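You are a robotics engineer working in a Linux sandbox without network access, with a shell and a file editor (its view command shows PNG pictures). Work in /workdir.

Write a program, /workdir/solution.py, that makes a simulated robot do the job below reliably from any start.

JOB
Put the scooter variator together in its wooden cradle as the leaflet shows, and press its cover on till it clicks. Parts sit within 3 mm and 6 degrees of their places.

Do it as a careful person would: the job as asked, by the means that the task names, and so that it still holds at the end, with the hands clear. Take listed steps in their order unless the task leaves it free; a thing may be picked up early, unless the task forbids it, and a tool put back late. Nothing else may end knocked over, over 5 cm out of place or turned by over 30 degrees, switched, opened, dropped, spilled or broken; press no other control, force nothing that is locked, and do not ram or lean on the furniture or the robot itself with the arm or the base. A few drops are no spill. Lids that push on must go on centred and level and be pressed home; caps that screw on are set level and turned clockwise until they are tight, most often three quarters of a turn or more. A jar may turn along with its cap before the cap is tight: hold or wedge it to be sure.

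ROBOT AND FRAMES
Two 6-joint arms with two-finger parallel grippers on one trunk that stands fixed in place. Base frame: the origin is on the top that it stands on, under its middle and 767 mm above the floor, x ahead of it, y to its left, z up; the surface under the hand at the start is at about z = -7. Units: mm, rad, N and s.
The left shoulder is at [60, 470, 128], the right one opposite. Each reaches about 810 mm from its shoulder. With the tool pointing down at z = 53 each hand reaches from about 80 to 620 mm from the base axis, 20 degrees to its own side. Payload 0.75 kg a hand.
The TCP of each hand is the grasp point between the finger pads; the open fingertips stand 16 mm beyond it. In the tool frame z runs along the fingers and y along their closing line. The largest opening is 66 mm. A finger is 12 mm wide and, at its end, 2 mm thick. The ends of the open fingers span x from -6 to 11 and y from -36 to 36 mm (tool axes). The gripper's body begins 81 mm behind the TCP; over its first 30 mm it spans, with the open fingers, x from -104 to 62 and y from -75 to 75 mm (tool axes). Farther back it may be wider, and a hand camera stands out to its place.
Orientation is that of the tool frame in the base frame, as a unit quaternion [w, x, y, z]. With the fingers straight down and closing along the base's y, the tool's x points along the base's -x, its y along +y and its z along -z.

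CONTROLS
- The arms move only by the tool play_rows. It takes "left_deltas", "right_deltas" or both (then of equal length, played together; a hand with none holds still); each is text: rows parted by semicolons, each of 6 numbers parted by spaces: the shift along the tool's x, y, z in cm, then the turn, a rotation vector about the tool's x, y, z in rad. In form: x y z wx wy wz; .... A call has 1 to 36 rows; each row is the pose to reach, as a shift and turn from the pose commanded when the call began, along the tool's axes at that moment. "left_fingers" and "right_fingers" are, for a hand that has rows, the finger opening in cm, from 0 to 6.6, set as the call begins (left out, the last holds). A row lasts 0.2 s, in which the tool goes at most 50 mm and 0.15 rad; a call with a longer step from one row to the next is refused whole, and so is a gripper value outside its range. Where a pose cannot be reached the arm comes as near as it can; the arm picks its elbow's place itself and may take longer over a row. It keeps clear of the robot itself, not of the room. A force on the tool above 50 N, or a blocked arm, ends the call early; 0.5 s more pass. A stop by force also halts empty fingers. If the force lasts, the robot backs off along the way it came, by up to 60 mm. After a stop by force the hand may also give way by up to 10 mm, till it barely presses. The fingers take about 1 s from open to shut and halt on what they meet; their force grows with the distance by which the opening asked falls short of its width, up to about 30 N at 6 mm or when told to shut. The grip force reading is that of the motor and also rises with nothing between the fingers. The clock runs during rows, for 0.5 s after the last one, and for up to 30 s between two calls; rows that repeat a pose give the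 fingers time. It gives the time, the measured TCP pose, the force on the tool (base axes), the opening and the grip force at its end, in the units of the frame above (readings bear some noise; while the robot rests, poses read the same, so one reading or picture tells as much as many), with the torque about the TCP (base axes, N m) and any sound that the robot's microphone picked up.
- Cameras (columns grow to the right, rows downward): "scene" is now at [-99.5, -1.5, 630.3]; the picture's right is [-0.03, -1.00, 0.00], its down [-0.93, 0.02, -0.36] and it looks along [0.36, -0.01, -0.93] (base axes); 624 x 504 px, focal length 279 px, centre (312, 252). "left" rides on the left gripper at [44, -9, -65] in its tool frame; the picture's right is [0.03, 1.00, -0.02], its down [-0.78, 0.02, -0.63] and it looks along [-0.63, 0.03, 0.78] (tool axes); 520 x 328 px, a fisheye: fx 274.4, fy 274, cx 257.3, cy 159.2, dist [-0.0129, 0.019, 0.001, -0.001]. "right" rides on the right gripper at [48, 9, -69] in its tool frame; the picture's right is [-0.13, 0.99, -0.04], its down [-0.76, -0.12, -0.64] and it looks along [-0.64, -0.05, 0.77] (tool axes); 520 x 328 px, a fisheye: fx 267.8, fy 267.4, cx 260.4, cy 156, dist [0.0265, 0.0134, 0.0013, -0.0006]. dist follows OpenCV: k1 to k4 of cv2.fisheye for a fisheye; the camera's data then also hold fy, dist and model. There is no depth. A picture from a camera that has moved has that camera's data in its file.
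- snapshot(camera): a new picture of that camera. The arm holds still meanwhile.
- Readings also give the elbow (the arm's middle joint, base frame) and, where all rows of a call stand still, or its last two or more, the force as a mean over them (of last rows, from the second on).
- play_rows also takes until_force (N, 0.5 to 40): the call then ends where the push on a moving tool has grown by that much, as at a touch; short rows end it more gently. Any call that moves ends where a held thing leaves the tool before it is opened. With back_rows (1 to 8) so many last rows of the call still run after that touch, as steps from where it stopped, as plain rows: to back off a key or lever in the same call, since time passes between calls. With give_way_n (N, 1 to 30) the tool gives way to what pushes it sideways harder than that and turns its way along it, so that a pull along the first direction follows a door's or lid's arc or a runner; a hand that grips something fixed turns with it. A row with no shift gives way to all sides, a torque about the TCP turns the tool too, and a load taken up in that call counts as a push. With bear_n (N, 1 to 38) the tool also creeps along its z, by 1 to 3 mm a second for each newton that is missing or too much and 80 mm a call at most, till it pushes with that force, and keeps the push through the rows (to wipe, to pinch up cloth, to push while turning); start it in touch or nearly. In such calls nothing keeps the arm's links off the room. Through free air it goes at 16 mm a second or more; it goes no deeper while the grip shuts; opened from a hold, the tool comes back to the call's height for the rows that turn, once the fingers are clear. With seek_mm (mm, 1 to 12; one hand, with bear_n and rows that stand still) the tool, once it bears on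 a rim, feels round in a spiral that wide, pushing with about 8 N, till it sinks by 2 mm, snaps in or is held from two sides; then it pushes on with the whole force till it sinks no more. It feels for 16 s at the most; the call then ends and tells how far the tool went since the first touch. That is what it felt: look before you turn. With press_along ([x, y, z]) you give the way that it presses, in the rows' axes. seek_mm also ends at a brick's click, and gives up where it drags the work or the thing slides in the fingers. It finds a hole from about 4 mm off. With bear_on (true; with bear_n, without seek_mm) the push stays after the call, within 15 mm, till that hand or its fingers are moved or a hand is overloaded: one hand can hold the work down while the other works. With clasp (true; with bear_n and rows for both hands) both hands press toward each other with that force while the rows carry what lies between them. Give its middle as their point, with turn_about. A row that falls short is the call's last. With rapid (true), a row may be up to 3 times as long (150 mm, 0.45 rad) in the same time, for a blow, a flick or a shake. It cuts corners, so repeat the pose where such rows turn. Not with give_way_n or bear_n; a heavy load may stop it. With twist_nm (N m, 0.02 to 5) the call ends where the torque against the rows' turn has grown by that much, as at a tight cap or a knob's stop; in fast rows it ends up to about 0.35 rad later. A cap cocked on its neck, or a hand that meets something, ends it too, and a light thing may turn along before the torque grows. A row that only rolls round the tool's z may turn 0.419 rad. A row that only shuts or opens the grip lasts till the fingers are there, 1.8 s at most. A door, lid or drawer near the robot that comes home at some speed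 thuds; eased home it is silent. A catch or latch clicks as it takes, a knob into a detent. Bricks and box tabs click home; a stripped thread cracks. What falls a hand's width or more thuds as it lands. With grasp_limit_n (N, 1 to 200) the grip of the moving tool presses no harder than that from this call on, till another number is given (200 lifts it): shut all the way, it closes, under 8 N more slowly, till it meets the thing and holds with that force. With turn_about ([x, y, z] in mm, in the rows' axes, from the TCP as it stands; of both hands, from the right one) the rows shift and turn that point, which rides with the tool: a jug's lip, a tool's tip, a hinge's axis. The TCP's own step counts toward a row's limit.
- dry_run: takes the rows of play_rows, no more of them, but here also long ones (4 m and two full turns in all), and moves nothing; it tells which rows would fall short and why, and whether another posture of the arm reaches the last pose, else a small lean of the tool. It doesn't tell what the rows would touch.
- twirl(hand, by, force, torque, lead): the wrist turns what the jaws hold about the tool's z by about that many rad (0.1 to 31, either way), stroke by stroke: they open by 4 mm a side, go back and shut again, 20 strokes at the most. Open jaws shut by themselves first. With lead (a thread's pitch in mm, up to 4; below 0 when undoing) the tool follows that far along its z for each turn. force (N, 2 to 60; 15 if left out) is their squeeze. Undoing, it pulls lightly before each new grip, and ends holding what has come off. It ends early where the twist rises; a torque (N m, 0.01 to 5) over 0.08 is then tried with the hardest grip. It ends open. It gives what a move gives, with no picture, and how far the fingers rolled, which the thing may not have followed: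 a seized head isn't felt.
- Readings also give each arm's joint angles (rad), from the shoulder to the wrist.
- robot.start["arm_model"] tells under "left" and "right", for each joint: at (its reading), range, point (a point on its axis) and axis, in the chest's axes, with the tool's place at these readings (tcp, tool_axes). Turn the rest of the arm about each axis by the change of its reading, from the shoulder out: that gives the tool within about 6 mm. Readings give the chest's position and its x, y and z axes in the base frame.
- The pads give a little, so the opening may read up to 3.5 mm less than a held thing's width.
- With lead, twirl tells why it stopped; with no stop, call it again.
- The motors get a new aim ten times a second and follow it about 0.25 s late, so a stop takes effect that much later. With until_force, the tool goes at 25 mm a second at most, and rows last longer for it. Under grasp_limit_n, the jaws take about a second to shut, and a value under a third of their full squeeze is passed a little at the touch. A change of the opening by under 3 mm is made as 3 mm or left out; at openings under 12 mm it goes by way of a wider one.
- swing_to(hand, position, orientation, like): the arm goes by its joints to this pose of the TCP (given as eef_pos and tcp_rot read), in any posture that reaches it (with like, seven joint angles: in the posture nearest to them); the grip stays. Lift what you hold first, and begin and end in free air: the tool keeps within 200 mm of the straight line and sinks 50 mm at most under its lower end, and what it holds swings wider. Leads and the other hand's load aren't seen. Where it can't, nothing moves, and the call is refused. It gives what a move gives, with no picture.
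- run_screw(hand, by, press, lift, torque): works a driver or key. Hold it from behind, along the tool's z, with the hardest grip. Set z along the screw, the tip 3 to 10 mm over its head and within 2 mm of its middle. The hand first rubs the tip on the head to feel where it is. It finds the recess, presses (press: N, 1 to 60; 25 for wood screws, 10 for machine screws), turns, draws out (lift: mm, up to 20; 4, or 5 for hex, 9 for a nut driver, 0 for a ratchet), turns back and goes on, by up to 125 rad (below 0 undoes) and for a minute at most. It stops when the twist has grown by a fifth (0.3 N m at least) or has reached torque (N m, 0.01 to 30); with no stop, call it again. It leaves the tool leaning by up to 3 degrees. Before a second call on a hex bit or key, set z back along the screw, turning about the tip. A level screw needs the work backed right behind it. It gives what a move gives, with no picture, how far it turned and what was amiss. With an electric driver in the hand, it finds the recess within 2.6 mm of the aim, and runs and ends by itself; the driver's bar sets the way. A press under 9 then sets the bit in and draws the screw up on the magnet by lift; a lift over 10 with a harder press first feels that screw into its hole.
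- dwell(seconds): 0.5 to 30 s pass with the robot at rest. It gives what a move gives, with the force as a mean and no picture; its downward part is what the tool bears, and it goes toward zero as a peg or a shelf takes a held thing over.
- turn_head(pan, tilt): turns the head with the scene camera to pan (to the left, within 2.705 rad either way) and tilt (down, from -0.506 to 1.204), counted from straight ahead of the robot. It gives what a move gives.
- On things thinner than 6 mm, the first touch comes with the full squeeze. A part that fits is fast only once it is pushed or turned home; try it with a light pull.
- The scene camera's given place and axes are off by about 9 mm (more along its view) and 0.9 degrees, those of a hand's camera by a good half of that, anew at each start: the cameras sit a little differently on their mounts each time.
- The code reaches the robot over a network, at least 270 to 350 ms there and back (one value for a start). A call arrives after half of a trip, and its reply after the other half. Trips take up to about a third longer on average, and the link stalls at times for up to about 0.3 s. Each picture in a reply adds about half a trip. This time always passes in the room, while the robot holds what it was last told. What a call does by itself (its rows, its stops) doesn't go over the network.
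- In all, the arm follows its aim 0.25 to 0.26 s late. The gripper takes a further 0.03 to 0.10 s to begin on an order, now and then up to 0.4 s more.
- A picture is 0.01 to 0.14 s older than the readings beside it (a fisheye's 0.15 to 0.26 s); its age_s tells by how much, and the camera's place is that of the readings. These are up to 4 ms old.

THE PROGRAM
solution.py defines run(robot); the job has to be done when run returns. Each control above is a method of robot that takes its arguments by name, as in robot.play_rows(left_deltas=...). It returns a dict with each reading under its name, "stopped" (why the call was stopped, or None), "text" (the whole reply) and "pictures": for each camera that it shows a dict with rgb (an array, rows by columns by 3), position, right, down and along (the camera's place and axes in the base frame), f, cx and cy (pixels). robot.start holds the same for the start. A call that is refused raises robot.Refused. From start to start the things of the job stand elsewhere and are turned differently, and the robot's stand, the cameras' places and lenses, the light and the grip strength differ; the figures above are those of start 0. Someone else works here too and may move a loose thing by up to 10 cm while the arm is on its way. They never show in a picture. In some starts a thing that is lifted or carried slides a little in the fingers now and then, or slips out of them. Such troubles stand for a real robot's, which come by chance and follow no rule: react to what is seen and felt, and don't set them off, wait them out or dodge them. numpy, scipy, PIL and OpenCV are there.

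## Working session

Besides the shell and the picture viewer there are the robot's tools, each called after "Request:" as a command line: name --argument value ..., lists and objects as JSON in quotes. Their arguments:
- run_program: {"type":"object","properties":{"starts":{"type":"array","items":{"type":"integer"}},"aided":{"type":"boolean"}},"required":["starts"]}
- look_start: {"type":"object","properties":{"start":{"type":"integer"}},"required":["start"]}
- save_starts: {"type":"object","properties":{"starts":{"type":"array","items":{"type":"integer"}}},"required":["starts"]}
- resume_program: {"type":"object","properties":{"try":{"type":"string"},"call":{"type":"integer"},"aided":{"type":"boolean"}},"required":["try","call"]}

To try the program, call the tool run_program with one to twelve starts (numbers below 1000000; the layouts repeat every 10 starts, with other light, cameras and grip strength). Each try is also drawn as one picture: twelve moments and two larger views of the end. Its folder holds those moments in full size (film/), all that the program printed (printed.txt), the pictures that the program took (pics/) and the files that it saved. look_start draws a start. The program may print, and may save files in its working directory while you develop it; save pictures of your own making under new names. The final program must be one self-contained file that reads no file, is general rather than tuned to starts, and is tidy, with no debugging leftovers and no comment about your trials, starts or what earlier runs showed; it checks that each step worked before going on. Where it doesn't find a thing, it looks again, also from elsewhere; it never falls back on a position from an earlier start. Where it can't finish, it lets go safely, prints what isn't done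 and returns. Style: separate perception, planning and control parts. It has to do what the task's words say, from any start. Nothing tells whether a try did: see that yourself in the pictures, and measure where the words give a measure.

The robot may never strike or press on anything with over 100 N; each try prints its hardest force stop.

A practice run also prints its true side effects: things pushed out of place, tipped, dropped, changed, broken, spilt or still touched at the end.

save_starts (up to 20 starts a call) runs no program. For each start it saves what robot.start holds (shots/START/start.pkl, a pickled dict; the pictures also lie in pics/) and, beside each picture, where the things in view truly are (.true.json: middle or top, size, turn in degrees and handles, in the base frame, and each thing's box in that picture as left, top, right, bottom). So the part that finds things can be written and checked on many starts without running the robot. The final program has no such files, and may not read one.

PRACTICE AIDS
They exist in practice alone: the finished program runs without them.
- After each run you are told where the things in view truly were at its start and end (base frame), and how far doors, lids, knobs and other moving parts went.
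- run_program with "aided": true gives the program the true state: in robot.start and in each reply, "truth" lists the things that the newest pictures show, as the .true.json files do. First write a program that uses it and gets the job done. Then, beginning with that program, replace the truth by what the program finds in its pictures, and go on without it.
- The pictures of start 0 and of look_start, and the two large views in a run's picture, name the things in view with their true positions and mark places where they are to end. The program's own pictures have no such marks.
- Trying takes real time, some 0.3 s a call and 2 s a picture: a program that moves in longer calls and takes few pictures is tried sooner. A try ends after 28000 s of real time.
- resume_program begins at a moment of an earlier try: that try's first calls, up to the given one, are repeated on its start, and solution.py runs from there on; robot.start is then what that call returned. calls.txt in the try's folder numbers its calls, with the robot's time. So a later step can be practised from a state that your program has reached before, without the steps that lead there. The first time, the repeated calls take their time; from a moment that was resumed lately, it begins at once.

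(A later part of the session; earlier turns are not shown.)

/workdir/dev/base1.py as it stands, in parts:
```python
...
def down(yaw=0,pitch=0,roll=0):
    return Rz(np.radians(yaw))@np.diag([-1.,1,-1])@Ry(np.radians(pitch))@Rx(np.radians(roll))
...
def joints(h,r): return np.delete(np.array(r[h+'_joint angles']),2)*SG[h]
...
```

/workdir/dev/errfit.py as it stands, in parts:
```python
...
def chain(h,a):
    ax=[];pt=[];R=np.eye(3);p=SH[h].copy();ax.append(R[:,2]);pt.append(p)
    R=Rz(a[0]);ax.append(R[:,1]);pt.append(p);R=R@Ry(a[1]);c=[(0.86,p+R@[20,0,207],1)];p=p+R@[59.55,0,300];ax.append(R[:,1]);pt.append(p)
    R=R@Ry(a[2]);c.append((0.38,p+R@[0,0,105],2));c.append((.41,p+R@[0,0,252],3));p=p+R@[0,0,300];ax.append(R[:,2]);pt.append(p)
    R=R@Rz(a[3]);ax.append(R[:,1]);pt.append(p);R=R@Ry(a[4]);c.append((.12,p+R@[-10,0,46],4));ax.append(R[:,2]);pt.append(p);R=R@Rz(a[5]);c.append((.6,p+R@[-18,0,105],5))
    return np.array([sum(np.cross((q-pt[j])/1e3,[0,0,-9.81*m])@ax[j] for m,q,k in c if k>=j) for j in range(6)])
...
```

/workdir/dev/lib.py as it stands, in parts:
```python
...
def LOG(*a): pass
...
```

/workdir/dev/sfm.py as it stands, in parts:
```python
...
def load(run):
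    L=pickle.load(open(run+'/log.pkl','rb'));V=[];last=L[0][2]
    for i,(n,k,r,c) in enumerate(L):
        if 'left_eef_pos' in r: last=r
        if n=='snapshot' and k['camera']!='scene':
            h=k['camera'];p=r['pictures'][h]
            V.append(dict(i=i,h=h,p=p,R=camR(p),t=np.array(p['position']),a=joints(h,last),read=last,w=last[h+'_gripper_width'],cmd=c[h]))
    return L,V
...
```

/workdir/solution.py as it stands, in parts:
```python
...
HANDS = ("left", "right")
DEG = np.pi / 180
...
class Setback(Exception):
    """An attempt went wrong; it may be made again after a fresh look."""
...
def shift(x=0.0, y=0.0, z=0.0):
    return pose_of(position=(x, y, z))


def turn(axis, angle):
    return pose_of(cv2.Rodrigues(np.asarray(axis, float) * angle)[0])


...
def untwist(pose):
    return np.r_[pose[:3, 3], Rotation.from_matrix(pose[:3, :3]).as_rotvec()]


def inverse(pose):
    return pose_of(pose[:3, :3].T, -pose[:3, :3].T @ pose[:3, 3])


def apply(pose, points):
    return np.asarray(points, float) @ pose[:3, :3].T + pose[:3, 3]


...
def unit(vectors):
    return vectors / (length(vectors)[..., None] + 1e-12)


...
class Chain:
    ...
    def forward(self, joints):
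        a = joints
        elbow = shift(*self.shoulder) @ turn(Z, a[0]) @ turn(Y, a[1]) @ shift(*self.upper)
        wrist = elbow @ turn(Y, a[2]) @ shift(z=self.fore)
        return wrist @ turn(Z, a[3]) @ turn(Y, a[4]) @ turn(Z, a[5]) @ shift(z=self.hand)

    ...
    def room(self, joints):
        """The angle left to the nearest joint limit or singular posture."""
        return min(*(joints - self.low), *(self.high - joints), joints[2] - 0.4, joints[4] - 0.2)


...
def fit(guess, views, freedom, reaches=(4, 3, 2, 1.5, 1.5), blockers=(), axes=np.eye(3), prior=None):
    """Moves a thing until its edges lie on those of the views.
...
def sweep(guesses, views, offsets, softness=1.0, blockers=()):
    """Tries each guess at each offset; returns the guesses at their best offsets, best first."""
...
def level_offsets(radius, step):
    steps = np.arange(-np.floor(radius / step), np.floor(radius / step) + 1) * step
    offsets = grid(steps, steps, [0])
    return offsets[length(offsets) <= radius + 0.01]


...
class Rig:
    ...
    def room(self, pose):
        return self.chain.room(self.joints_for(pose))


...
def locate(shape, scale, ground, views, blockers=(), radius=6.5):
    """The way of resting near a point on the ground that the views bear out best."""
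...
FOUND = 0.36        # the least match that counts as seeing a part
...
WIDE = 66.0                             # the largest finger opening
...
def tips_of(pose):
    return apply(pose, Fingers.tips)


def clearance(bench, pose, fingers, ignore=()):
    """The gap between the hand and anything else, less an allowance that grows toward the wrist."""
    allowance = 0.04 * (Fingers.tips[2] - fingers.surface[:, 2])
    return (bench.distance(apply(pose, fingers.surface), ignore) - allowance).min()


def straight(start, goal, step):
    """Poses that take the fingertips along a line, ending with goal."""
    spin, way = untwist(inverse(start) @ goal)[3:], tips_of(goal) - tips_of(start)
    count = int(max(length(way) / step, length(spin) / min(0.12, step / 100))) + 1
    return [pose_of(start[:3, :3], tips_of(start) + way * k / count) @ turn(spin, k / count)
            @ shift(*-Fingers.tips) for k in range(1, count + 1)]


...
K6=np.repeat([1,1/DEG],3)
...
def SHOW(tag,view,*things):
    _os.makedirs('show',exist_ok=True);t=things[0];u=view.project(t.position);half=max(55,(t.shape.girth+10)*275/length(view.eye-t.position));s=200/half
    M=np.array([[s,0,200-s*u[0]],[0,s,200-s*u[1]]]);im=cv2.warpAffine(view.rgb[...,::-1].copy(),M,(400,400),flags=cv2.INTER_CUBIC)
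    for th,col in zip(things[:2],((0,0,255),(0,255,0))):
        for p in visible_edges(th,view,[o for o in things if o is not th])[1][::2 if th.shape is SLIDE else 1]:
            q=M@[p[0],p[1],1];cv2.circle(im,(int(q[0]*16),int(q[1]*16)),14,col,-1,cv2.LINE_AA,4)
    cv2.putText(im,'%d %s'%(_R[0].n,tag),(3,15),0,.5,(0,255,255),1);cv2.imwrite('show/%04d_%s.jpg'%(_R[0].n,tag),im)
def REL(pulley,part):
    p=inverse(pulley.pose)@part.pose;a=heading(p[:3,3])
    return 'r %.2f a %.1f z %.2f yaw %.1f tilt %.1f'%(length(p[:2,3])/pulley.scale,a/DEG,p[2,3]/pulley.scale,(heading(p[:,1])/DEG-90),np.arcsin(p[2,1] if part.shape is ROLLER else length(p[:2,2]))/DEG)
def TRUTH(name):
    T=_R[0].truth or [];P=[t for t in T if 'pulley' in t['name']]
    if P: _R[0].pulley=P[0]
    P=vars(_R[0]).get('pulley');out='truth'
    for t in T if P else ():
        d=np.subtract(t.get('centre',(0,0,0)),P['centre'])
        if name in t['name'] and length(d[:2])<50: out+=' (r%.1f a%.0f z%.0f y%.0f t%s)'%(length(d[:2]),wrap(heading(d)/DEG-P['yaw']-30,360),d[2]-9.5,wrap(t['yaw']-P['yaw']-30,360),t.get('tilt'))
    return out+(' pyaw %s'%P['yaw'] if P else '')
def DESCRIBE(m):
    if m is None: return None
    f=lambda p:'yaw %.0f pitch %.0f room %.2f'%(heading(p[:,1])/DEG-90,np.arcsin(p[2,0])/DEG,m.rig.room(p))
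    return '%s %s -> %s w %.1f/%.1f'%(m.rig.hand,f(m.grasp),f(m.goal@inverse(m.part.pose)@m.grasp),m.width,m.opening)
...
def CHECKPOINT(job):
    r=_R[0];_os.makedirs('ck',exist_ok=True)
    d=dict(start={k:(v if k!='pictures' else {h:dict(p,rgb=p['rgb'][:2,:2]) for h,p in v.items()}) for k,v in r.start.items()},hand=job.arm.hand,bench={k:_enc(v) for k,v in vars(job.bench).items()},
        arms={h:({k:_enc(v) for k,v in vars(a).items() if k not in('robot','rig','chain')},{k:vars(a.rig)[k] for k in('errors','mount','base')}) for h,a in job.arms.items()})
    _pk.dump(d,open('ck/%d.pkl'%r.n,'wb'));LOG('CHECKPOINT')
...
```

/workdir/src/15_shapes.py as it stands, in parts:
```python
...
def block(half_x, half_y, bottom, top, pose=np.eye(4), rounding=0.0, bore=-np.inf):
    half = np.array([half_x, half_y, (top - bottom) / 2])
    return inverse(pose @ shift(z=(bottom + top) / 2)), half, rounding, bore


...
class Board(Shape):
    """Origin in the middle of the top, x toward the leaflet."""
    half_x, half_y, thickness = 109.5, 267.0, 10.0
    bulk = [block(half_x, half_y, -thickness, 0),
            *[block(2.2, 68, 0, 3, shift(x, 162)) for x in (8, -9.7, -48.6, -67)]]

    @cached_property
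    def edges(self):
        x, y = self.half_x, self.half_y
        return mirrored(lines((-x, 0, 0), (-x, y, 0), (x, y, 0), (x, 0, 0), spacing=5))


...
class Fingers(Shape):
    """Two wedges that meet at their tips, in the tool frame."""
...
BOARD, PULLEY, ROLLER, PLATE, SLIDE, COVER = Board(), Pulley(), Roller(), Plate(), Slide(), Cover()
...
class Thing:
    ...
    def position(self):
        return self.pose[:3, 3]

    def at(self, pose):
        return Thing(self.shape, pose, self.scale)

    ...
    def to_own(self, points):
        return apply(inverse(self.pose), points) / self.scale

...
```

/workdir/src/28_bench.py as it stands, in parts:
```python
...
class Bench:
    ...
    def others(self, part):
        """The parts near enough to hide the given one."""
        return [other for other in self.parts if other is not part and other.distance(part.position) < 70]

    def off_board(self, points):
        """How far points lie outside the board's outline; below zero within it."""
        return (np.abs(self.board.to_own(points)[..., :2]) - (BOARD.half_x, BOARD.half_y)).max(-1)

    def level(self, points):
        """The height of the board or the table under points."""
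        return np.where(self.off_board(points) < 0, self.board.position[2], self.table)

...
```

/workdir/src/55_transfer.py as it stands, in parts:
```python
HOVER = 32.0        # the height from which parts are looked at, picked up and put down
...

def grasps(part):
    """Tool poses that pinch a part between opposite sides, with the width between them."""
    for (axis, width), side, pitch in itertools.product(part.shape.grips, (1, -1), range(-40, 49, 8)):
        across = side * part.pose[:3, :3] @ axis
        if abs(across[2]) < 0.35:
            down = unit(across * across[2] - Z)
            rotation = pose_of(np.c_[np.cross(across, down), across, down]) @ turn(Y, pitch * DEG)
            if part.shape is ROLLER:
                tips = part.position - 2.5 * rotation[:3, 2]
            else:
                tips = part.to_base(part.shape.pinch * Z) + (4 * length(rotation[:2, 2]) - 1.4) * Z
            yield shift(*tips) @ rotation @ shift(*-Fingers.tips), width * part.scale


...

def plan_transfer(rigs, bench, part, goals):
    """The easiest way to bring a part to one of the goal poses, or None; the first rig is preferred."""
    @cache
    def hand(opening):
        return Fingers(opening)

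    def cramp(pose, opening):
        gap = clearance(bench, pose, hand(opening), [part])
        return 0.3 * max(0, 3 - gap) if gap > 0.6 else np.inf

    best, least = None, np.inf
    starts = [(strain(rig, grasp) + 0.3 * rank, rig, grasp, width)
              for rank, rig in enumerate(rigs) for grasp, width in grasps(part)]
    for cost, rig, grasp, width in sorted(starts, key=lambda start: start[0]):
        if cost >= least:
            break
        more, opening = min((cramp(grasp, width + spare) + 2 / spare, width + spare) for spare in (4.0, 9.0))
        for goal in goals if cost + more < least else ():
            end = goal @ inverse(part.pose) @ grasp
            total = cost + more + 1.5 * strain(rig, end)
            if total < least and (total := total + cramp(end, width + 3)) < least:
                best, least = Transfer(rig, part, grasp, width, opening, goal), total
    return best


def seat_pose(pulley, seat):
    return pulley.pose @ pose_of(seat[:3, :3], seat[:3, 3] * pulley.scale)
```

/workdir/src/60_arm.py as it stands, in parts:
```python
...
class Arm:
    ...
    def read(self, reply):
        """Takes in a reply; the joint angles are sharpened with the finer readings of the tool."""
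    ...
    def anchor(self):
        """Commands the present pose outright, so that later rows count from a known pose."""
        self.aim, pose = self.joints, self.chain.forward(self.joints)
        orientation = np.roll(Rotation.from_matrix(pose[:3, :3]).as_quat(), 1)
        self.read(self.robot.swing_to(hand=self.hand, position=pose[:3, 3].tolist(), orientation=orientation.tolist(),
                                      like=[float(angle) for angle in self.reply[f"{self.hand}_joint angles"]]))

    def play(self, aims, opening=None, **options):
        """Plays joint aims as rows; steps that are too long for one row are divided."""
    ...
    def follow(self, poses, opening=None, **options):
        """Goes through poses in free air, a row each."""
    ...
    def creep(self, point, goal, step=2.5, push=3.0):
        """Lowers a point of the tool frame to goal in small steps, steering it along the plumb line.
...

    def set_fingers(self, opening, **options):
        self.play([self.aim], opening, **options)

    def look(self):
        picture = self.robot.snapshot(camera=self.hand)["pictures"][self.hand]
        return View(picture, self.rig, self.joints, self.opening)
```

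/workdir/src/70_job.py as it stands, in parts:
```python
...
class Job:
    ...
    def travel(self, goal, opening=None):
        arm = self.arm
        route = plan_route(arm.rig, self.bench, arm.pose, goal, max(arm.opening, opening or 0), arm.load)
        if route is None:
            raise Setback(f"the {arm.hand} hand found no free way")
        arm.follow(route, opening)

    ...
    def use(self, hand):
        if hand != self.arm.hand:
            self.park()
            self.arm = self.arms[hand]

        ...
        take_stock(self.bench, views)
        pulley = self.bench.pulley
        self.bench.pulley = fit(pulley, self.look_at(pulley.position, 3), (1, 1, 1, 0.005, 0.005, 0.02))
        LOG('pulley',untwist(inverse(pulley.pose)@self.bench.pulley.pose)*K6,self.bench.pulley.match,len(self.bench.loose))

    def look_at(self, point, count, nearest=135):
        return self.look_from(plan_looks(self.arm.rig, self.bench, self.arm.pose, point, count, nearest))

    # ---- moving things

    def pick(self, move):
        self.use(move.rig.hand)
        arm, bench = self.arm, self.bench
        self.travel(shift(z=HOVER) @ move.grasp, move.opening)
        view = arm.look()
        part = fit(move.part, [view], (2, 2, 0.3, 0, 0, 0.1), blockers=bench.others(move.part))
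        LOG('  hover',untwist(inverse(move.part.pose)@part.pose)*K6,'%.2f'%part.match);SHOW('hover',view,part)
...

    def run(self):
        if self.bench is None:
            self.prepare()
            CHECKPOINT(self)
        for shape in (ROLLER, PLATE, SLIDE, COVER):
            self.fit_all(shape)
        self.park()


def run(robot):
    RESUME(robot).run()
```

View /workdir/runs/018_start48/film.png

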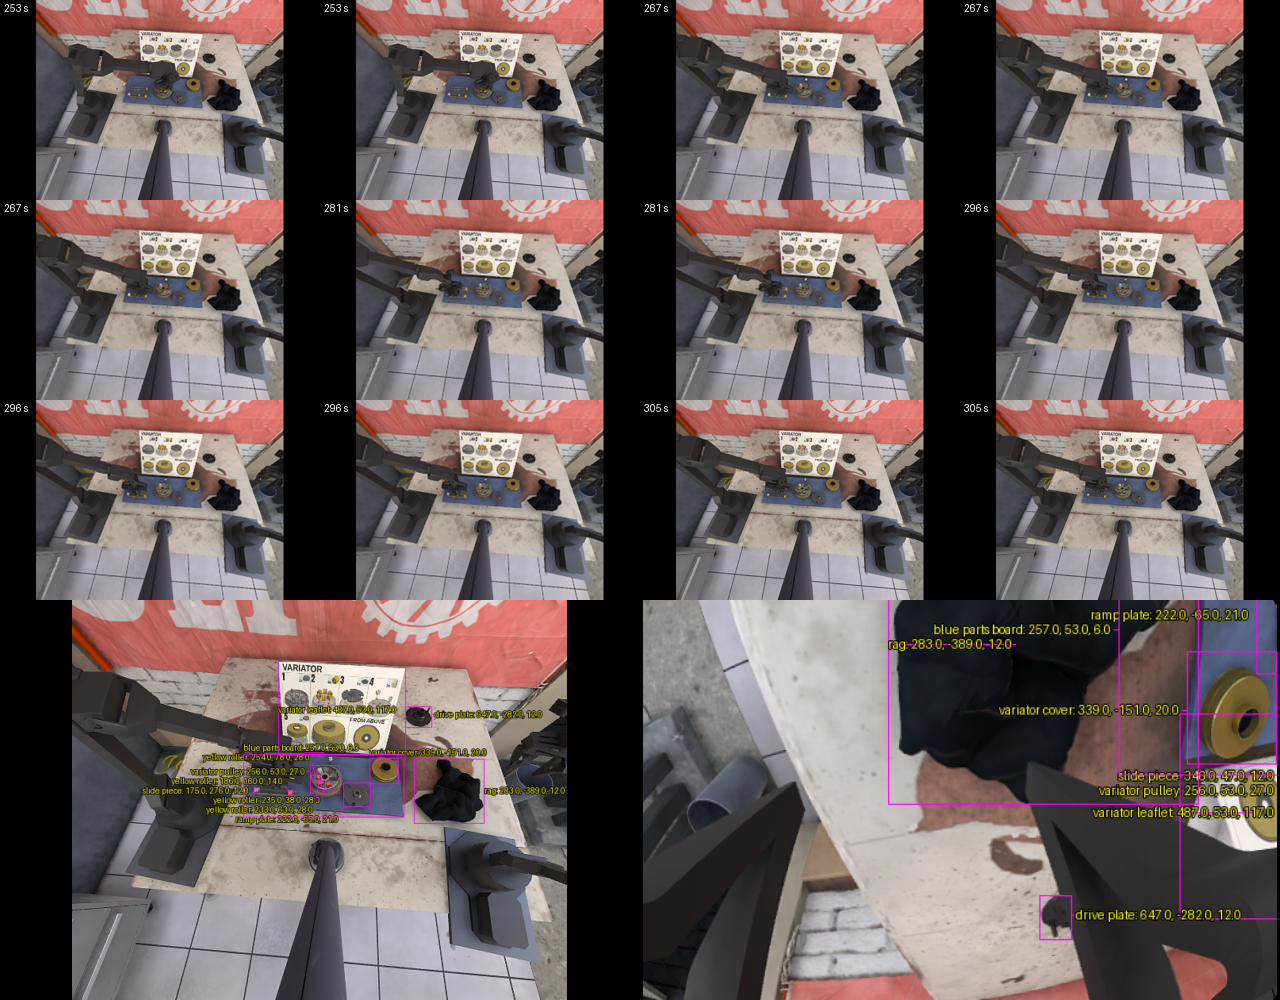

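```bash
cd /workdir && export OMP_NUM_THREADS=1 OPENBLAS_NUM_THREADS=1 && python - <<'E'
import re
def sub(f,a,b):
    s=open(f).read();assert s.count(a)==1,(f,a,s.count(a));open(f,'w').write(s.replace(a,b))
sub('src/15_shapes.py','''    half_x, half_y, thickness = 109.5, 267.0, 10.0
    bulk = [block(half_x, half_y, -thickness, 0),
            *[block(2.2, 68, 0, 3, shift(x, 162)) for x in (8, -9.7, -48.6, -67)]]
''','''    half_x, half_y, thickness = 109.5, 267.0, 10.0
    grooves, groove_half = np.array([(-0.85, 162, 0), (-57.8, 162, 0)]), 68.0      # each between two rails
    bulk = [block(half_x, half_y, -thickness, 0),
            *[block(2.2, 68, 0, 3, shift(*groove + x * X)) for groove in grooves for x in (-9, 9)]]
''')
sub('src/28_bench.py','''    def level(self, points):''','''    def wedges(self, part):
        """Whether the part is a roller that lies across a groove, its faces pinched by the rails."""
        aside = np.abs(self.board.to_own(part.position) - BOARD.grooves)
        return (part.shape is ROLLER and abs(part.pose[:3, 1] @ self.board.pose[:3, 0]) > 0.97
                and (aside < (4, BOARD.groove_half + 6, 14)).all(1).any())

    def level(self, points):''')
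sub('src/55_transfer.py','''def grasps(part):
    """Tool poses that pinch a part between opposite sides, with the width between them."""
    for (axis, width), side, pitch in itertools.product(part.shape.grips, (1, -1), range(-40, 49, 8)):''','''def grasps(part, grips):
    """Tool poses that pinch a part between opposite sides, with the width between them."""
    for (axis, width), side, pitch in itertools.product(grips, (1, -1), range(-40, 49, 8)):''')
sub('src/55_transfer.py','def plan_transfer(rigs, bench, part, goals):','def plan_transfer(rigs, bench, part, goals, grips=None):')
sub('src/55_transfer.py','in grasps(part)]','in grasps(part, grips or part.shape.grips)]')
sub('src/55_transfer.py','''def seat_pose(''','''def plan_rocking(rig, bench, pose, roller, sweep_angle):
    """Tool poses that roll a held roller to and fro along its groove, by that much in all."""
    axis, poses = roller.pose[:3, 1], []
    for side in (1, -1):
        out = []
        for angle in side * np.arange(0, 0.5, 0.08):
            rolled = shift(*roller.position + 6 * angle * np.cross(axis, Z)) @ turn(axis, angle)
            rolled = rolled @ shift(*-roller.position) @ pose
            if out and (rig.room(rolled) < 0.08 or clearance(bench, rolled, Fingers(2 * ROLLER.radius)) < 0):
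                break
            out.append(rolled)
        poses += out + out[:0:-1]
    return poses * int(np.ceil(sweep_angle / 0.08 / len(poses))) + [pose]


def seat_pose(''')
sub('src/60_arm.py','''    def set_fingers(''','''    def burden(self):
        """The weight that hangs on the hand; going up and then down cancels the joints' friction."""
        forces = []
        for rise in (10, -8):
            self.follow(straight(self.pose, shift(z=rise) @ self.pose, 3))
            forces.append(self.reply[f"{self.hand}_wrist_force"][2])
        LOG('  burden',forces)
        return -np.mean(forces)

    def press(self, force, seconds):
        """Pushes straight down. The command leans inward, as a loaded arm gives way outward."""
        way = unit(-Z - 0.35 * turn(Z, self.joints[0])[:3, 0]) @ self.chain.forward(self.aim)[:3, :3]
        self.play([self.aim] * round(5 * seconds), bear_n=force, press_along=way.tolist())
        LOG('  press',tips_of(self.pose),self.reply['text'].replace('\\n',' | ')[:700])

    def set_fingers(''')
s=open('src/70_job.py').read()
s=s[:s.index('    # ---- moving things')]+'''    def review(self, count=3):
        """Looks at the pulley from several sides, and takes in how it and the board have moved."""
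        bench = self.bench
        views = self.look_at(bench.pulley.position, count)
        pulley = sweep([bench.pulley.at(bench.pulley.pose @ turn(Z, a * DEG)) for a in range(-60, 60, 4)], views, level_offsets(18, 1.5))[0]
        pulley = fit(pulley, views, (1, 1, 1, 0.005, 0.005, 0.03))
        board = bench.board.at(shift(*(pulley.position - bench.pulley.position)[:2]) @ bench.board.pose)
        board = fit(board, views, (0.3, 0.3, 0, 0, 0, 0.03), (8, 6, 4, 3, 2, 1.5))
        LOG('review',untwist(inverse(bench.pulley.pose)@pulley.pose)*K6,pulley.match,untwist(inverse(bench.board.pose)@board.pose)*K6,board.match)
        for part in bench.loose:
            if bench.off_board(part.position) < 0:
                part.pose = board.pose @ inverse(bench.board.pose) @ part.pose
        for part in bench.fitted:
            part.pose = pulley.pose @ inverse(bench.pulley.pose) @ part.pose
        bench.pulley, bench.board = pulley, board

    # ---- moving things

    def grip(self, move):
        self.use(move.rig.hand)
        arm, bench = self.arm, self.bench
        self.travel(shift(z=HOVER) @ move.grasp, move.opening)
        view = arm.look()
        part = fit(move.part, [view], (2, 2, 0.3, 0, 0, 0.1), blockers=bench.others(move.part))
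        LOG('  hover',untwist(inverse(move.part.pose)@part.pose)*K6,'%.2f'%part.match);SHOW('hover',view,part)
        if part.match < FOUND:
            raise Setback(f"the {part.shape.name} is no longer where it was")
        grasp = part.pose @ inverse(move.part.pose) @ move.grasp
        arm.follow(straight(arm.pose, shift(z=12) @ grasp, 7))
        arm.creep(Fingers.tips, tips_of(grasp), 4)
        before = arm.pose
        arm.set_fingers(0)
        LOG('  grip',arm.opening,'%.1f'%move.width,arm.reply[arm.hand+'_finger_force'],untwist(inverse(before)@arm.pose)*K6)
        bench.loose.remove(move.part)
        if not -5 < arm.opening - move.width < 1.5:
            raise Setback(f"the fingers missed the {part.shape.name}")
        hold = inverse(grasp) @ part.pose
        hold[[0, 2], 3] = apply(inverse(arm.pose), part.position)[[0, 2]]
        arm.load = part.at(hold)

    def rise(self, height):
        self.arm.follow(straight(self.arm.pose, shift(z=height) @ self.arm.pose, 7))

    def work_loose(self, part):
        goals = [shift(z=1) @ part.pose @ turn(Z, side * np.pi / 2) for side in (1, -1)]
        move = plan_transfer(self.rigs, self.bench, part, goals, [(X, 2 * ROLLER.radius)])
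        LOG('wedged',part.position,DESCRIBE(move))
        self.grip(move)
        arm = self.arm
        pose = shift(z=6) @ arm.pose
        for _ in range(4):
            arm.follow(plan_rocking(arm.rig, self.bench, pose, arm.load.at(pose @ arm.load.pose), 6))
            SHOW('rocked',arm.look(),arm.load.at(arm.pose@arm.load.pose))
            if arm.burden() < 4:
                break
        else:
            raise Setback("the roller is stuck between the rails")
        self.travel(shift(z=15) @ move.goal @ inverse(arm.load.pose))
        arm.creep(arm.load.position, move.goal[:3, 3] - 2 * Z, 4)
        arm.load = None
        arm.set_fingers(move.width + 6)
        self.rise(HOVER)
        self.review()
        self.bench.loose.append(locate(ROLLER, part.scale, part.position - part.scale * ROLLER.radius * Z, self.look_at(part.position, 2), self.bench.others(part), 10))
        LOG('  relaid',self.bench.board.to_own(self.bench.loose[-1].position),self.bench.loose[-1].match)

    def place(self, move):
        arm, bench, shape = self.arm, self.bench, move.part.shape
        self.travel(shift(z=HOVER) @ move.goal @ inverse(arm.load.pose))
        view = arm.look()
        held = fit(arm.load.at(arm.pose @ arm.load.pose), [view], (1, 0.3, 0.5, 0.02, 0.1, 0.03), axes=arm.pose[:3, :3])
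        pulley = fit(bench.pulley, [view], (1, 1, 0.1, 0, 0, 0.02), blockers=[held, *bench.fitted])
        LOG('  held',(held.position-apply(arm.pose,arm.load.position))@arm.pose[:3,:3],untwist(inverse(arm.pose)@held.pose@inverse(arm.load.pose))[3:]/DEG,'%.2f'%held.match,'pulley',pulley.position-bench.pulley.position,'%.2f'%(untwist(inverse(bench.pulley.pose)@pulley.pose)[5]/DEG),'%.2f'%pulley.match)
        SHOW('held',view,held,pulley,*bench.fitted)
        goal = pulley.pose @ inverse(bench.pulley.pose) @ move.goal
        arm.load = held.at(inverse(arm.pose) @ held.pose)
        arm.follow(straight(arm.pose, shift(z=22) @ goal @ inverse(arm.load.pose), 5))
        left = arm.creep(arm.load.position, goal[:3, 3] - 2 * Z * (shape is not ROLLER))
        SHOW('down',arm.look(),arm.load.at(arm.pose@arm.load.pose),pulley,*bench.fitted)
        LOG('  down',REL(pulley,arm.load.at(arm.pose@arm.load.pose)))
        if shape is COVER:
            CHECKPOINT(self)
            arm.press(38, 6)
            LOG('  down',REL(pulley,arm.load.at(arm.pose@arm.load.pose)))
            arm.anchor()
        arm.load = None
        arm.set_fingers(move.width + 3)
        self.rise(12)
        arm.follow(straight(arm.pose, shift(z=HOVER) @ arm.pose, 7), WIDE)
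        views = [arm.look(), *self.look_at(bench.pulley.position, 2)]
        part = fit(held.at(shift(z=-3 * (shape is ROLLER)) @ goal), views, (2, 2, 1, 0.05, 0.05, 0.1), blockers=[pulley, *bench.fitted])
        pulley = fit(bench.pulley, views, (1, 1, 0.5, 0, 0, 0.02), blockers=[part, *bench.fitted])
        LOG('  placed left %.1f'%left,REL(pulley,part),'%.2f %.2f'%(part.match,pulley.match),TRUTH(part.shape.name));[SHOW('placed',view,part,pulley,*bench.fitted) for view in views]
        bench.pulley = pulley
        return part

    def fit_all(self, shape):
        bench = self.bench
        for seat in shape.seats[sum(part.shape is shape for part in bench.fitted):]:
            while bench.wedges(part := min((part for part in bench.loose if part.shape is shape), key=bench.wedges)):
                self.work_loose(part)
            if shape is SLIDE:
                self.use(HANDS[int(part.position[1] < -30)])
                bench.loose.remove(part)
                ground = np.r_[part.position[:2], bench.level(part.position)]
                bench.loose.append(part := locate(shape, part.scale, ground, self.look_at(part.position, 3), bench.others(part)))
            goals = [shift(z=3 * (shape is ROLLER)) @ seat_pose(bench.pulley, seat) @ twin for twin in shape.twins]
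            move = plan_transfer(self.rigs, bench, part, goals)
            LOG(shape.name,part.position,DESCRIBE(move))
            self.grip(move)
            self.rise(20)
            bench.fitted.append(self.place(move))
            CHECKPOINT(self)

'''+s[s.index('    def run(self):'):]
open('src/70_job.py','w').write(s)
E
dev/build.sh; python -c "import ast;ast.parse(open('solution.py').read())"; python -c "exec(open('dev/lib.py').read())"
```

```text
(no output)
```

Request:
run_program --starts '[42,46,49]' --aided true

```text
start 42: the program ran to its end; ended at 716 s after 412 calls; force stops 0; side effects: none; picture: runs/019_start42/film.png
truly, at the start (base frame, mm): yellow roller middle [183.0, 130.0, 11.0], turned -169.0 degrees; yellow roller middle [160.0, 15.0, 11.0], turned -84.0 degrees; yellow roller middle [311.0, -87.0, 11.0], turned 121.0 degrees; yellow roller middle [204.0, 224.0, 11.0], turned -8.0 degrees; yellow roller middle [208.0, 172.0, 11.0], turned 177.0 degrees; yellow roller middle [263.0, 127.0, 11.0], turned 109.0 degrees; ramp plate middle [224.0, -83.0, 17.0], turned -139.0 degrees; slide piece middle [177.0, 177.0, 9.0], turned -178.0 degrees; slide piece middle [147.0, 229.0, 9.0], turned -51.0 degrees; slide piece middle [115.0, 174.0, -2.0], turned 29.0 degrees; variator cover middle [300.0, -172.0, 16.0], turned 74.0 degrees; variator leaflet middle [473.0, 36.0, 128.0], turned -84.0 degrees; variator pulley middle [253.0, 22.0, 23.0], turned -84.0 degrees; blue parts board middle [253.0, 22.0, 3.0], turned -84.0 degrees; rag middle [274.0, -414.0, 9.0], its own corners [[267.0, -403.0, 0.0], [301.0, -426.0, -9.0], [431.0, -382.0, -8.0], [202.0, -341.0, -4.0]], 45% lying open
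truly, at the end (base frame, mm): ramp plate middle [252.0, 22.0, 39.0], turned 155.0 degrees; slide piece middle [268.0, 56.0, 36.0], turned 65.0 degrees; slide piece middle [214.0, 18.0, 37.0], turned -175.0 degrees; slide piece middle [273.0, -9.0, 36.0], turned -55.0 degrees; variator cover middle [252.0, 21.0, 44.0], turned -146.0 degrees; rag middle [274.0, -414.0, 9.0], its own corners [[267.0, -403.0, 0.0], [301.0, -426.0, -9.0], [431.0, -382.0, -8.0], [202.0, -341.0, -4.0]], 45% lying open

start 46: the program ran to its end; ended at 391 s after 223 calls; force stops 0; side effects: va roller2 is still touched; picture: runs/019_start46/film.png
truly, at the start (base frame, mm): yellow roller middle [167.0, 275.0, 16.0], turned -140.0 degrees; yellow roller middle [234.0, 255.0, 16.0], turned -8.0 degrees; yellow roller middle [219.0, 207.0, 16.0], turned -85.0 degrees; yellow roller middle [269.0, 296.0, 16.0], turned 175.0 degrees; yellow roller middle [293.0, 255.0, 16.0], turned -169.0 degrees; yellow roller middle [235.0, 341.0, 16.0], turned -68.0 degrees; ramp plate middle [263.0, -31.0, 23.0], turned -21.0 degrees; slide piece middle [277.0, 213.0, 14.0], turned 174.0 degrees; slide piece middle [211.0, 304.0, 14.0], turned 174.0 degrees; slide piece middle [370.0, 8.0, 14.0], turned -23.0 degrees; variator cover middle [365.0, -69.0, 22.0], turned 85.0 degrees; rag middle [297.0, -339.0, 14.0], its own corners [[291.0, -329.0, 5.0], [325.0, -352.0, -4.0], [455.0, -311.0, -3.0], [227.0, -264.0, 1.0]], 45% lying open; variator pulley middle [287.0, 97.0, 29.0], turned -85.0 degrees; blue parts board middle [287.0, 97.0, 8.0], turned -85.0 degrees; variator leaflet middle [512.0, 96.0, 125.0], turned -85.0 degrees; drive plate middle [669.0, -198.0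, 14.0], turned -77.0 degrees
truly, at the end (base frame, mm): yellow roller middle [310.0, 87.0, 30.0], turned -25.0 degrees; yellow roller middle [289.0, 72.0, 30.0], turned -85.0 degrees; yellow roller middle [219.0, 204.0, 16.0], turned 95.0 degrees; yellow roller middle [267.0, 84.0, 30.0], turned -145.0 degrees; yellow roller middle [285.0, 123.0, 30.0], turned 93.0 degrees; yellow roller middle [265.0, 108.0, 30.0], turned 154.0 degrees; ramp plate middle [263.0, -31.0, 23.0], turned -21.0 degrees; slide piece middle [277.0, 213.0, 14.0], turned 174.0 degrees; slide piece middle [211.0, 304.0, 14.0], turned 174.0 degrees; slide piece middle [370.0, 8.0, 14.0], turned -23.0 degrees; variator cover middle [365.0, -69.0, 22.0], turned 85.0 degrees; variator pulley middle [287.0, 97.0, 29.0], turned -86.0 degrees; blue parts board middle [287.0, 97.0, 8.0], turned -85.0 degrees; rag middle [297.0, -339.0, 14.0], its own corners [[291.0, -329.0, 5.0], [325.0, -352.0, -4.0], [455.0, -311.0, -3.0], [227.0, -264.0, 1.0]], 45% lying open; variator leaflet middle [512.0, 96.0, 125.0], turned -85.0 degrees
EXC )
    ~~~~~~~~~^^^^^^^^^^^^^^^^^^^^^^^^^^^^^^^^^^^^^^
  File "solution.py", line 1338, in play
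    raise Setback(f"the {self.hand} arm stopped: {reason}")
<run_path>.Setback: the left arm stopped: stopped in row 3 (left hand): the held thing left the tool; the commanded pose is now the measured one

start 49: the program ran to its end; ended at 624 s after 350 calls; force stops 0; side effects: none; picture: runs/019_start49/film.png
truly, at the start (base frame, mm): yellow roller middle [175.0, 219.0, 14.0], turned -176.0 degrees; yellow roller middle [181.0, 170.0, 14.0], turned 5.0 degrees; yellow roller middle [322.0, -110.0, 14.0], turned -131.0 degrees; yellow roller middle [234.0, 226.0, 14.0], turned -173.0 degrees; yellow roller middle [239.0, 177.0, 14.0], turned 4.0 degrees; yellow roller middle [225.0, 118.0, 14.0], turned 77.0 degrees; ramp plate middle [234.0, -107.0, 21.0], turned -65.0 degrees; slide piece middle [290.0, 105.0, 13.0], turned -36.0 degrees; slide piece middle [117.0, 65.0, 1.0], turned -98.0 degrees; slide piece middle [186.0, 128.0, 13.0], turned -79.0 degrees; variator cover middle [323.0, -201.0, 20.0], turned 7.0 degrees; variator pulley middle [259.0, 12.0, 27.0], turned -83.0 degrees; variator leaflet middle [479.0, 62.0, 131.0], turned -83.0 degrees; blue parts board middle [259.0, 12.0, 6.0], turned -83.0 degrees; rag middle [284.0, -423.0, 12.0], its own corners [[278.0, -413.0, 3.0], [312.0, -435.0, -6.0], [441.0, -390.0, -5.0], [212.0, -351.0, -1.0]], 45% lying open; drive plate middle [673.0, -316.0, 11.0], turned -54.0 degrees
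truly, at the end (base frame, mm): ramp plate middle [259.0, 12.0, 43.0], turned 36.0 degrees; slide piece middle [221.0, 8.0, 40.0], turned -173.0 degrees; slide piece middle [117.0, 65.0, 1.0], turned -98.0 degrees; variator cover middle [323.0, -201.0, 20.0], turned 7.0 degrees; variator pulley middle [260.0, 12.0, 27.0], turned -83.0 degrees; blue parts board middle [259.0, 12.0, 6.0], turned -83.0 degrees; rag middle [284.0, -423.0, 12.0], its own corners [[278.0, -413.0, 3.0], [312.0, -435.0, -6.0], [441.0, -390.0, -5.0], [212.0, -351.0, -1.0]], 45% lying open; variator leaflet middle [479.0, 62.0, 131.0], turned -83.0 degrees; drive plate middle [673.0, -316.0, 11.0], turned -54.0 degrees
EXC on.py", line 1490, in grip
    self.travel(shift(z=HOVER) @ move.grasp, move.opening)
    ~~~~~~~~~~~^^^^^^^^^^^^^^^^^^^^^^^^^^^^^^^^^^^^^^^^^^^
  File "solution.py", line 1422, in travel
    raise Setback(f"the {arm.hand} hand found no free way")
<run_path>.Setback: the left hand found no free way
```

```bash
cd /workdir && for s in 42 46 49; do echo == $s; grep -v -E "cand|creep|CHECK|hover|grip" runs/019_start$s/log.txt | sed -E 's/truth.*(\([^()]*\) pyaw)/truth \1/' | cut -c1-200 | tail -n +11; done
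```

```text
== 42
[136 266]   held [-0.18  0.16 -0.01] [0.01 0.   0.21] 0.92 pulley [ 0.01 -0.09  0.03] 0.05 0.88
[146 277]   down r 25.18 a 150.3 z -5.75 yaw -30.2 tilt -0.1
[154 289]   placed left 0.3 r 25.11 a 149.8 z -8.62 yaw -28.9 tilt 0.7 0.74 0.83 truth (r24.2 a-149 z-8 y32 t90) pyaw -85.0
[154 289] roller [162.75  15.48  12.39] left yaw -84 pitch 0 room 0.72 -> yaw -85 pitch -10 room 0.71 w 13.7/22.7
[164 307]   held [-0.46  0.34  0.3 ] [0.1  0.03 0.62] 0.80 pulley [ 0.43 -0.09  0.06] 0.03 0.86
[175 320]   down r 25.25 a -150.1 z -6.47 yaw 30.1 tilt -0.2
[183 333]   placed left -0.5 r 25.06 a -150.3 z -9.15 yaw 30.1 tilt -1.4 0.67 0.83 truth (r24.2 a-149 z-8 y32 t90) pyaw -85.0
[183 333] roller [265.44 127.01  11.99] left yaw -71 pitch -0 room 0.82 -> yaw -205 pitch 10 room 0.70 w 13.7/22.7
[193 352]   held [ 0.1   0.11 -0.38] [-0.14 -0.04  0.64] 0.93 pulley [-0.39 -0.28 -0.  ] 0.06 0.84
[204 365]   down r 24.87 a -90.7 z -5.63 yaw -90.7 tilt -0.1
[212 379]   placed left 0.4 r 24.33 a -89.9 z -9.36 yaw -89.0 tilt 0.3 0.83 0.82 truth (r25.1 a32 z-8 y31 t90) pyaw -85.0
[212 379] roller [185.64 129.83  12.44] left yaw 13 pitch 0 room 0.74 -> yaw 35 pitch -10 room 0.67 w 13.7/22.7
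[222 396]   held [-0.07  0.1   0.07] [0.03 0.02 0.26] 0.90 pulley [-0.05  0.12 -0.02] -0.10 0.82
[233 409]   down r 24.64 a -29.4 z -6.80 yaw -30.2 tilt 0.2
[241 422]   placed left -0.8 r 23.87 a -29.9 z -8.71 yaw -30.5 tilt -2.1 0.69 0.80 truth (r25.1 a32 z-8 y31 t90) pyaw -85.0
[241 422] ramp plate [224.78 -83.16  12.8 ] left yaw -80 pitch -8 room 0.44 -> yaw -145 pitch -8 room 0.71 w 26.4/35.4
[252 443]   held [-0.56  0.03  0.05] [-0.24  0.19 -0.28] 0.67 pulley [ 0.56 -0.19  0.  ] 0.79 0.03
[266 459]   down r 1.09 a -136.3 z -0.29 yaw -120.6 tilt 0.4
[274 472]   placed left 1.7 r 1.06 a -118.0 z -0.06 yaw -119.5 tilt 0.5 0.81 0.76 truth (r1.4 a10 z6 y-149 t0) pyaw -85.0
[280 485] slide piece [180.75 177.6   10.46] left yaw -178 pitch 0 room 0.69 -> yaw 65 pitch -1 room 0.77 w 14.8/23.8
[290 510]   held [ 0.31  0.01 -0.08] [0.26 2.18 0.61] 0.90 pulley [ 0.14  0.39 -0.  ] 0.45 0.76
[303 524]   down r 37.08 a -0.9 z 1.85 yaw -0.3 tilt 0.4
[311 537]   placed left 0.3 r 37.23 a -0.3 z 3.28 yaw 0.0 tilt 0.4 0.83 0.81 truth (r37.6 a120 z4 y121 t0) pyaw -85.0
[317 551] slide piece [150.32 229.35  10.87] left yaw -52 pitch 0 room 0.65 -> yaw -175 pitch 0 room 0.73 w 14.8/23.8
[327 569]   held [0.34 0.12 0.26] [0.28 1.74 0.26] 0.72 pulley [ 0.13 -0.16 -0.  ] -0.19 0.85
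[339 582]   down r 37.21 a 120.8 z 1.58 yaw -240.2 tilt 0.2
[347 595]   placed left 0.1 r 37.90 a 120.0 z 3.26 yaw -239.8 tilt 1.7 0.76 0.82 truth (r38.2 a-119 z4 y-120 t0) pyaw -85.0
[353 608] slide piece [118.94 174.66  -0.73] left yaw 29 pitch -16 room 0.79 -> yaw -56 pitch -16 room 0.72 w 14.8/23.8
[363 627]   held [-0.16  0.03  0.34] [ 0.14 -0.93  0.59] 0.73 pulley [ 0.48  0.19 -0.  ] 0.66 0.82
[378 644]   down r 38.03 a -120.9 z 1.73 yaw -120.3 tilt 0.2
[386 656]   placed left 0.2 r 36.60 a -119.6 z 3.06 yaw -120.3 tilt 0.3 0.77 0.82 truth (r37.2 a1 z4 y0 t0) pyaw -85.0
[386 656] cover [ 300.84 -172.31    3.45] right yaw -90 pitch 0 room 0.56 -> yaw 50 pitch -0 room 0.54 w 36.3/45.3
[397 682]   held [ 0.73 -0.13 -0.66] [ 0.14  0.98 -0.  ] 0.83 pulley [ 0.01 -0.05  0.  ] -0.00 0.02
[401 687]   down r 0.62 a 164.3 z 9.43 yaw 75.1 tilt 0.6
[402 694]   down r 1.45 a 137.7 z -3.72 yaw 75.2 tilt 6.4
[411 710]   placed left 16.5 r 0.47 a -116.4 z -3.69 yaw 75.1 tilt 0.2 0.81 0.81 truth (r0.0 a55 z12 y-91 t0) pyaw -85.0
[412 716] end; cpu 43
== 46
[136 261]   held [ 0.19  0.13 -0.17] [-0.18 -0.04  0.84] 0.86 pulley [-0.37  0.31 -0.01] 0.03 0.88
[146 273]   down r 24.30 a 149.5 z -5.90 yaw -29.4 tilt 0.3
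[154 285]   placed left 0.1 r 24.06 a 148.9 z -9.27 yaw -29.8 tilt 0.7 0.81 0.82 truth (r25.1 a-153 z-8 y-151 t90) pyaw -86.0
[154 285] roller [228.69 255.44  16.39] left yaw -7 pitch 0 room 0.59 -> yaw -85 pitch -10 room 0.68 w 13.8/22.8
[165 305]   held [-0.49  0.02  0.34] [ 0.07  0.   -0.34] 0.91 pulley [0.64 0.05 0.04] 0.20 0.90
[176 317]   down r 24.83 a -149.3 z -5.65 yaw -149.8 tilt 0.2
[184 329]   placed left 0.4 r 24.60 a -149.2 z -9.48 yaw -149.9 tilt 2.6 0.71 0.85 truth (r25.1 a-153 z-8 y-150 t90) pyaw -86.0
[184 329] roller [161.69 274.43  16.35] left yaw 41 pitch 0 room 0.62 -> yaw -205 pitch 10 room 0.66 w 13.8/22.8
[195 352]   held [ 0.24 -0.02 -0.27] [-0.02 -0.01 -0.06] 0.91 pulley [-0.16 -0.21  0.02] -0.17 0.87
[205 364]   down r 25.08 a -89.3 z -6.33 yaw -269.8 tilt -0.0
[213 376]   placed left -0.3 r 24.40 a -89.3 z -9.11 yaw -269.4 tilt -0.5 0.79 0.84 truth (r24.6 a-151 z-10 y-150 t90) pyaw -86.0
[213 376] wedged [214.19 207.24  16.72] left yaw -175 pitch 0 room 0.64 -> yaw -85 pitch -1 room 0.62 w 17.6/26.6
[222 390] !! play_rows stopped in row 3 (left hand): the held thing left the tool; the commanded pose is now the measured one ['stopped in row 3 (left hand): the held thing left the tool; the commande
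[223 391] Traceback (most recent call last):
  File "solution.py", line 1664, in run
    try: _run(_Rec(robot))
         ~~~~^^^^^^^^^^^^^
  File "solution.py", line 1593, in run
    RESUME(robot).run()
    ~~~~~~~~~~~~~~~~~^^
  File "solution.py", line 1588, in run
    self.fit_all(shape)
    ~~~~~~~~~~~~^^^^^^^
  File "solution.py", line 1569, in fit_all
    self.work_loose(part)
    ~~~~~~~~~~~~~~~^^^^^^
  File "solution.py", line 1520, in work_loose
    arm.follow(plan_rocking(arm.rig, self.bench, pose, arm.load.at(pose @ arm.load.pose), 6))
    ~~~~~~~~~~^^^^^^^^^^^^^^^^^^^^^^^^^^^^^^^^^^^^^^^^^^^^^^^^^^^^^^^^^^^^^^^^^^^^^^^^^^^^^^^
  File "solution.py", line 1348, in follow
    self.play(aims + aims[-1:], opening, **options)
    ~~~~~~~~~^^^^^^^^^^^^^^^^^^^^^^^^^^^^^^^^^^^^^^
  File "solution.py", line 1338, in play
    raise Setback(f"the {self.hand} arm stopped: {reason}")
<run_path>.Setback: the left arm stopped: stopped in row 3 (left hand): the held thing left the tool; the commanded pose is now the measured one

[223 391] end; cpu 34
== 49
[139 276]   held [ 0.3  -0.02 -0.33] [ 0.   -0.02  0.18] 0.94 pulley [ 0.62  0.16 -0.09] -0.31 0.87
[150 288]   down r 24.68 a 150.5 z -6.15 yaw -210.1 tilt 0.2
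[158 301]   placed left -0.1 r 24.30 a 150.1 z -8.66 yaw -208.5 tilt 1.7 0.77 0.82 truth (r25.0 a-90 z-8 y-90 t90) pyaw -83.0
[158 301] roller [234.88 222.8   15.07] left yaw -174 pitch 0 room 0.67 -> yaw -84 pitch -10 room 0.65 w 14.0/23.0
[170 325]   held [-0.29  0.12  0.46] [-0.03 -0.    0.45] 0.91 pulley [-0.06 -0.23 -0.01] 0.05 0.85
[180 337]   down r 24.43 a -150.2 z -7.33 yaw 30.4 tilt 0.2
[188 350]   placed left -1.3 r 24.40 a -152.1 z -8.83 yaw 28.7 tilt 4.0 0.70 0.85 truth (r25.0 a-90 z-8 y-90 t90) pyaw -83.0
[188 350] roller [240.56 174.09  14.55] left yaw 1 pitch 0 room 0.71 -> yaw -204 pitch 10 room 0.66 w 14.0/23.0
[199 376]   held [ 0.29  0.09 -0.25] [ 0.06 -0.01  0.27] 0.96 pulley [-0.56 -0.1  -0.02] -0.02 0.88
[210 388]   down r 24.98 a -89.6 z -6.20 yaw -269.9 tilt -0.1
[218 402]   placed left -0.1 r 24.07 a -91.1 z -9.12 yaw -269.6 tilt -0.4 0.84 0.84 truth (r25.0 a-90 z-8 y-90 t90) pyaw -83.0
[218 402] roller [182.16 167.55  14.81] left yaw 4 pitch 8 room 0.73 -> yaw 36 pitch -12 room 0.61 w 14.0/23.0
[228 419]   held [0.39 0.11 0.39] [-0.13  0.02  0.84] 0.91 pulley [-0.3   0.2  -0.07] -0.16 0.86
[239 432]   down r 25.29 a -29.3 z -6.11 yaw -29.8 tilt -0.5
[247 444]   placed left -0.0 r 24.92 a -29.7 z -8.30 yaw -27.6 tilt -2.7 0.72 0.85 truth (r25.0 a-90 z-8 y-90 t90) pyaw -83.0
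[247 444] ramp plate [ 232.65 -110.43   15.12] right yaw 39 pitch 0 room 0.78 -> yaw -219 pitch 0 room 0.57 w 27.0/36.0
[259 469]   held [-0.19 -0.09  0.13] [-0.08 -0.52 -0.09] 0.62 pulley [-0.47 -0.04 -0.  ] 0.42 0.78
[273 485]   down r 1.15 a -5.6 z -0.39 yaw -240.3 tilt 0.1
[281 498]   placed left 1.6 r 0.50 a 123.3 z 0.17 yaw -239.8 tilt 0.7 0.82 0.80 truth (r1.0 a-127 z6 y90 t0) pyaw -83.0
[288 519] slide piece [186.9  125.49  13.09] left yaw -79 pitch 0 room 0.76 -> yaw 66 pitch -0 room 0.73 w 15.1/24.1
[298 541]   held [0.08 0.02 0.08] [0.59 0.87 0.59] 0.81 pulley [ 0.36 -0.01 -0.12] -0.25 0.77
[302 545]   down r 36.24 a -3.8 z 22.83 yaw -0.0 tilt 0.6
[310 558]   placed left 21.9 r 36.43 a -0.5 z 3.96 yaw 1.2 tilt 2.7 0.16 0.82 truth (r34.5 a121 z8 y118 t44) pyaw -83.0
[316 571] slide piece [290.22 102.01  12.81] left yaw -37 pitch -0 room 0.80 -> yaw -174 pitch -1 room 0.67 w 15.1/24.1
[326 591]   held [0.27 0.13 0.11] [ 0.69  2.94 -0.2 ] 0.48 pulley [ 0.15 -0.52 -0.04] -0.29 0.80
[340 606]   down r 37.38 a 120.4 z 1.63 yaw -239.8 tilt 0.4
[348 619]   placed left 0.1 r 37.62 a 119.8 z 3.59 yaw -239.9 tilt 1.3 0.77 0.78 truth (r37.6 a126 z12 y120 t36) pyaw -83.0
[350 623] the left hand found no free way
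[350 623] the left hand found no free way
[350 623] slide piece [116.89  63.99  -0.35] left yaw -98 pitch 0 room 0.79 -> yaw -54 pitch 0 room 0.47 w 15.1/24.1
[350 623] Traceback (most recent call last):
  File "solution.py", line 1664, in run
    try: _run(_Rec(robot))
         ~~~~^^^^^^^^^^^^^
  File "solution.py", line 1593, in run
    RESUME(robot).run()
    ~~~~~~~~~~~~~~~~~^^
  File "solution.py", line 1588, in run
    self.fit_all(shape)
    ~~~~~~~~~~~~^^^^^^^
  File "solution.py", line 1578, in fit_all
    ~~~~~~~~~^^^^^^
    self.travel(shift(z=HOVER) @ move.grasp, move.opening)
    ~~~~~~~~~~~^^^^^^^^^^^^^^^^^^^^^^^^^^^^^^^^^^^^^^^^^^^
  File "solution.py", line 1422, in travel
    raise Setback(f"the {arm.hand} hand found no free way")
<run_path>.Setback: the left hand found no free way

[350 623] end; cpu 43
```

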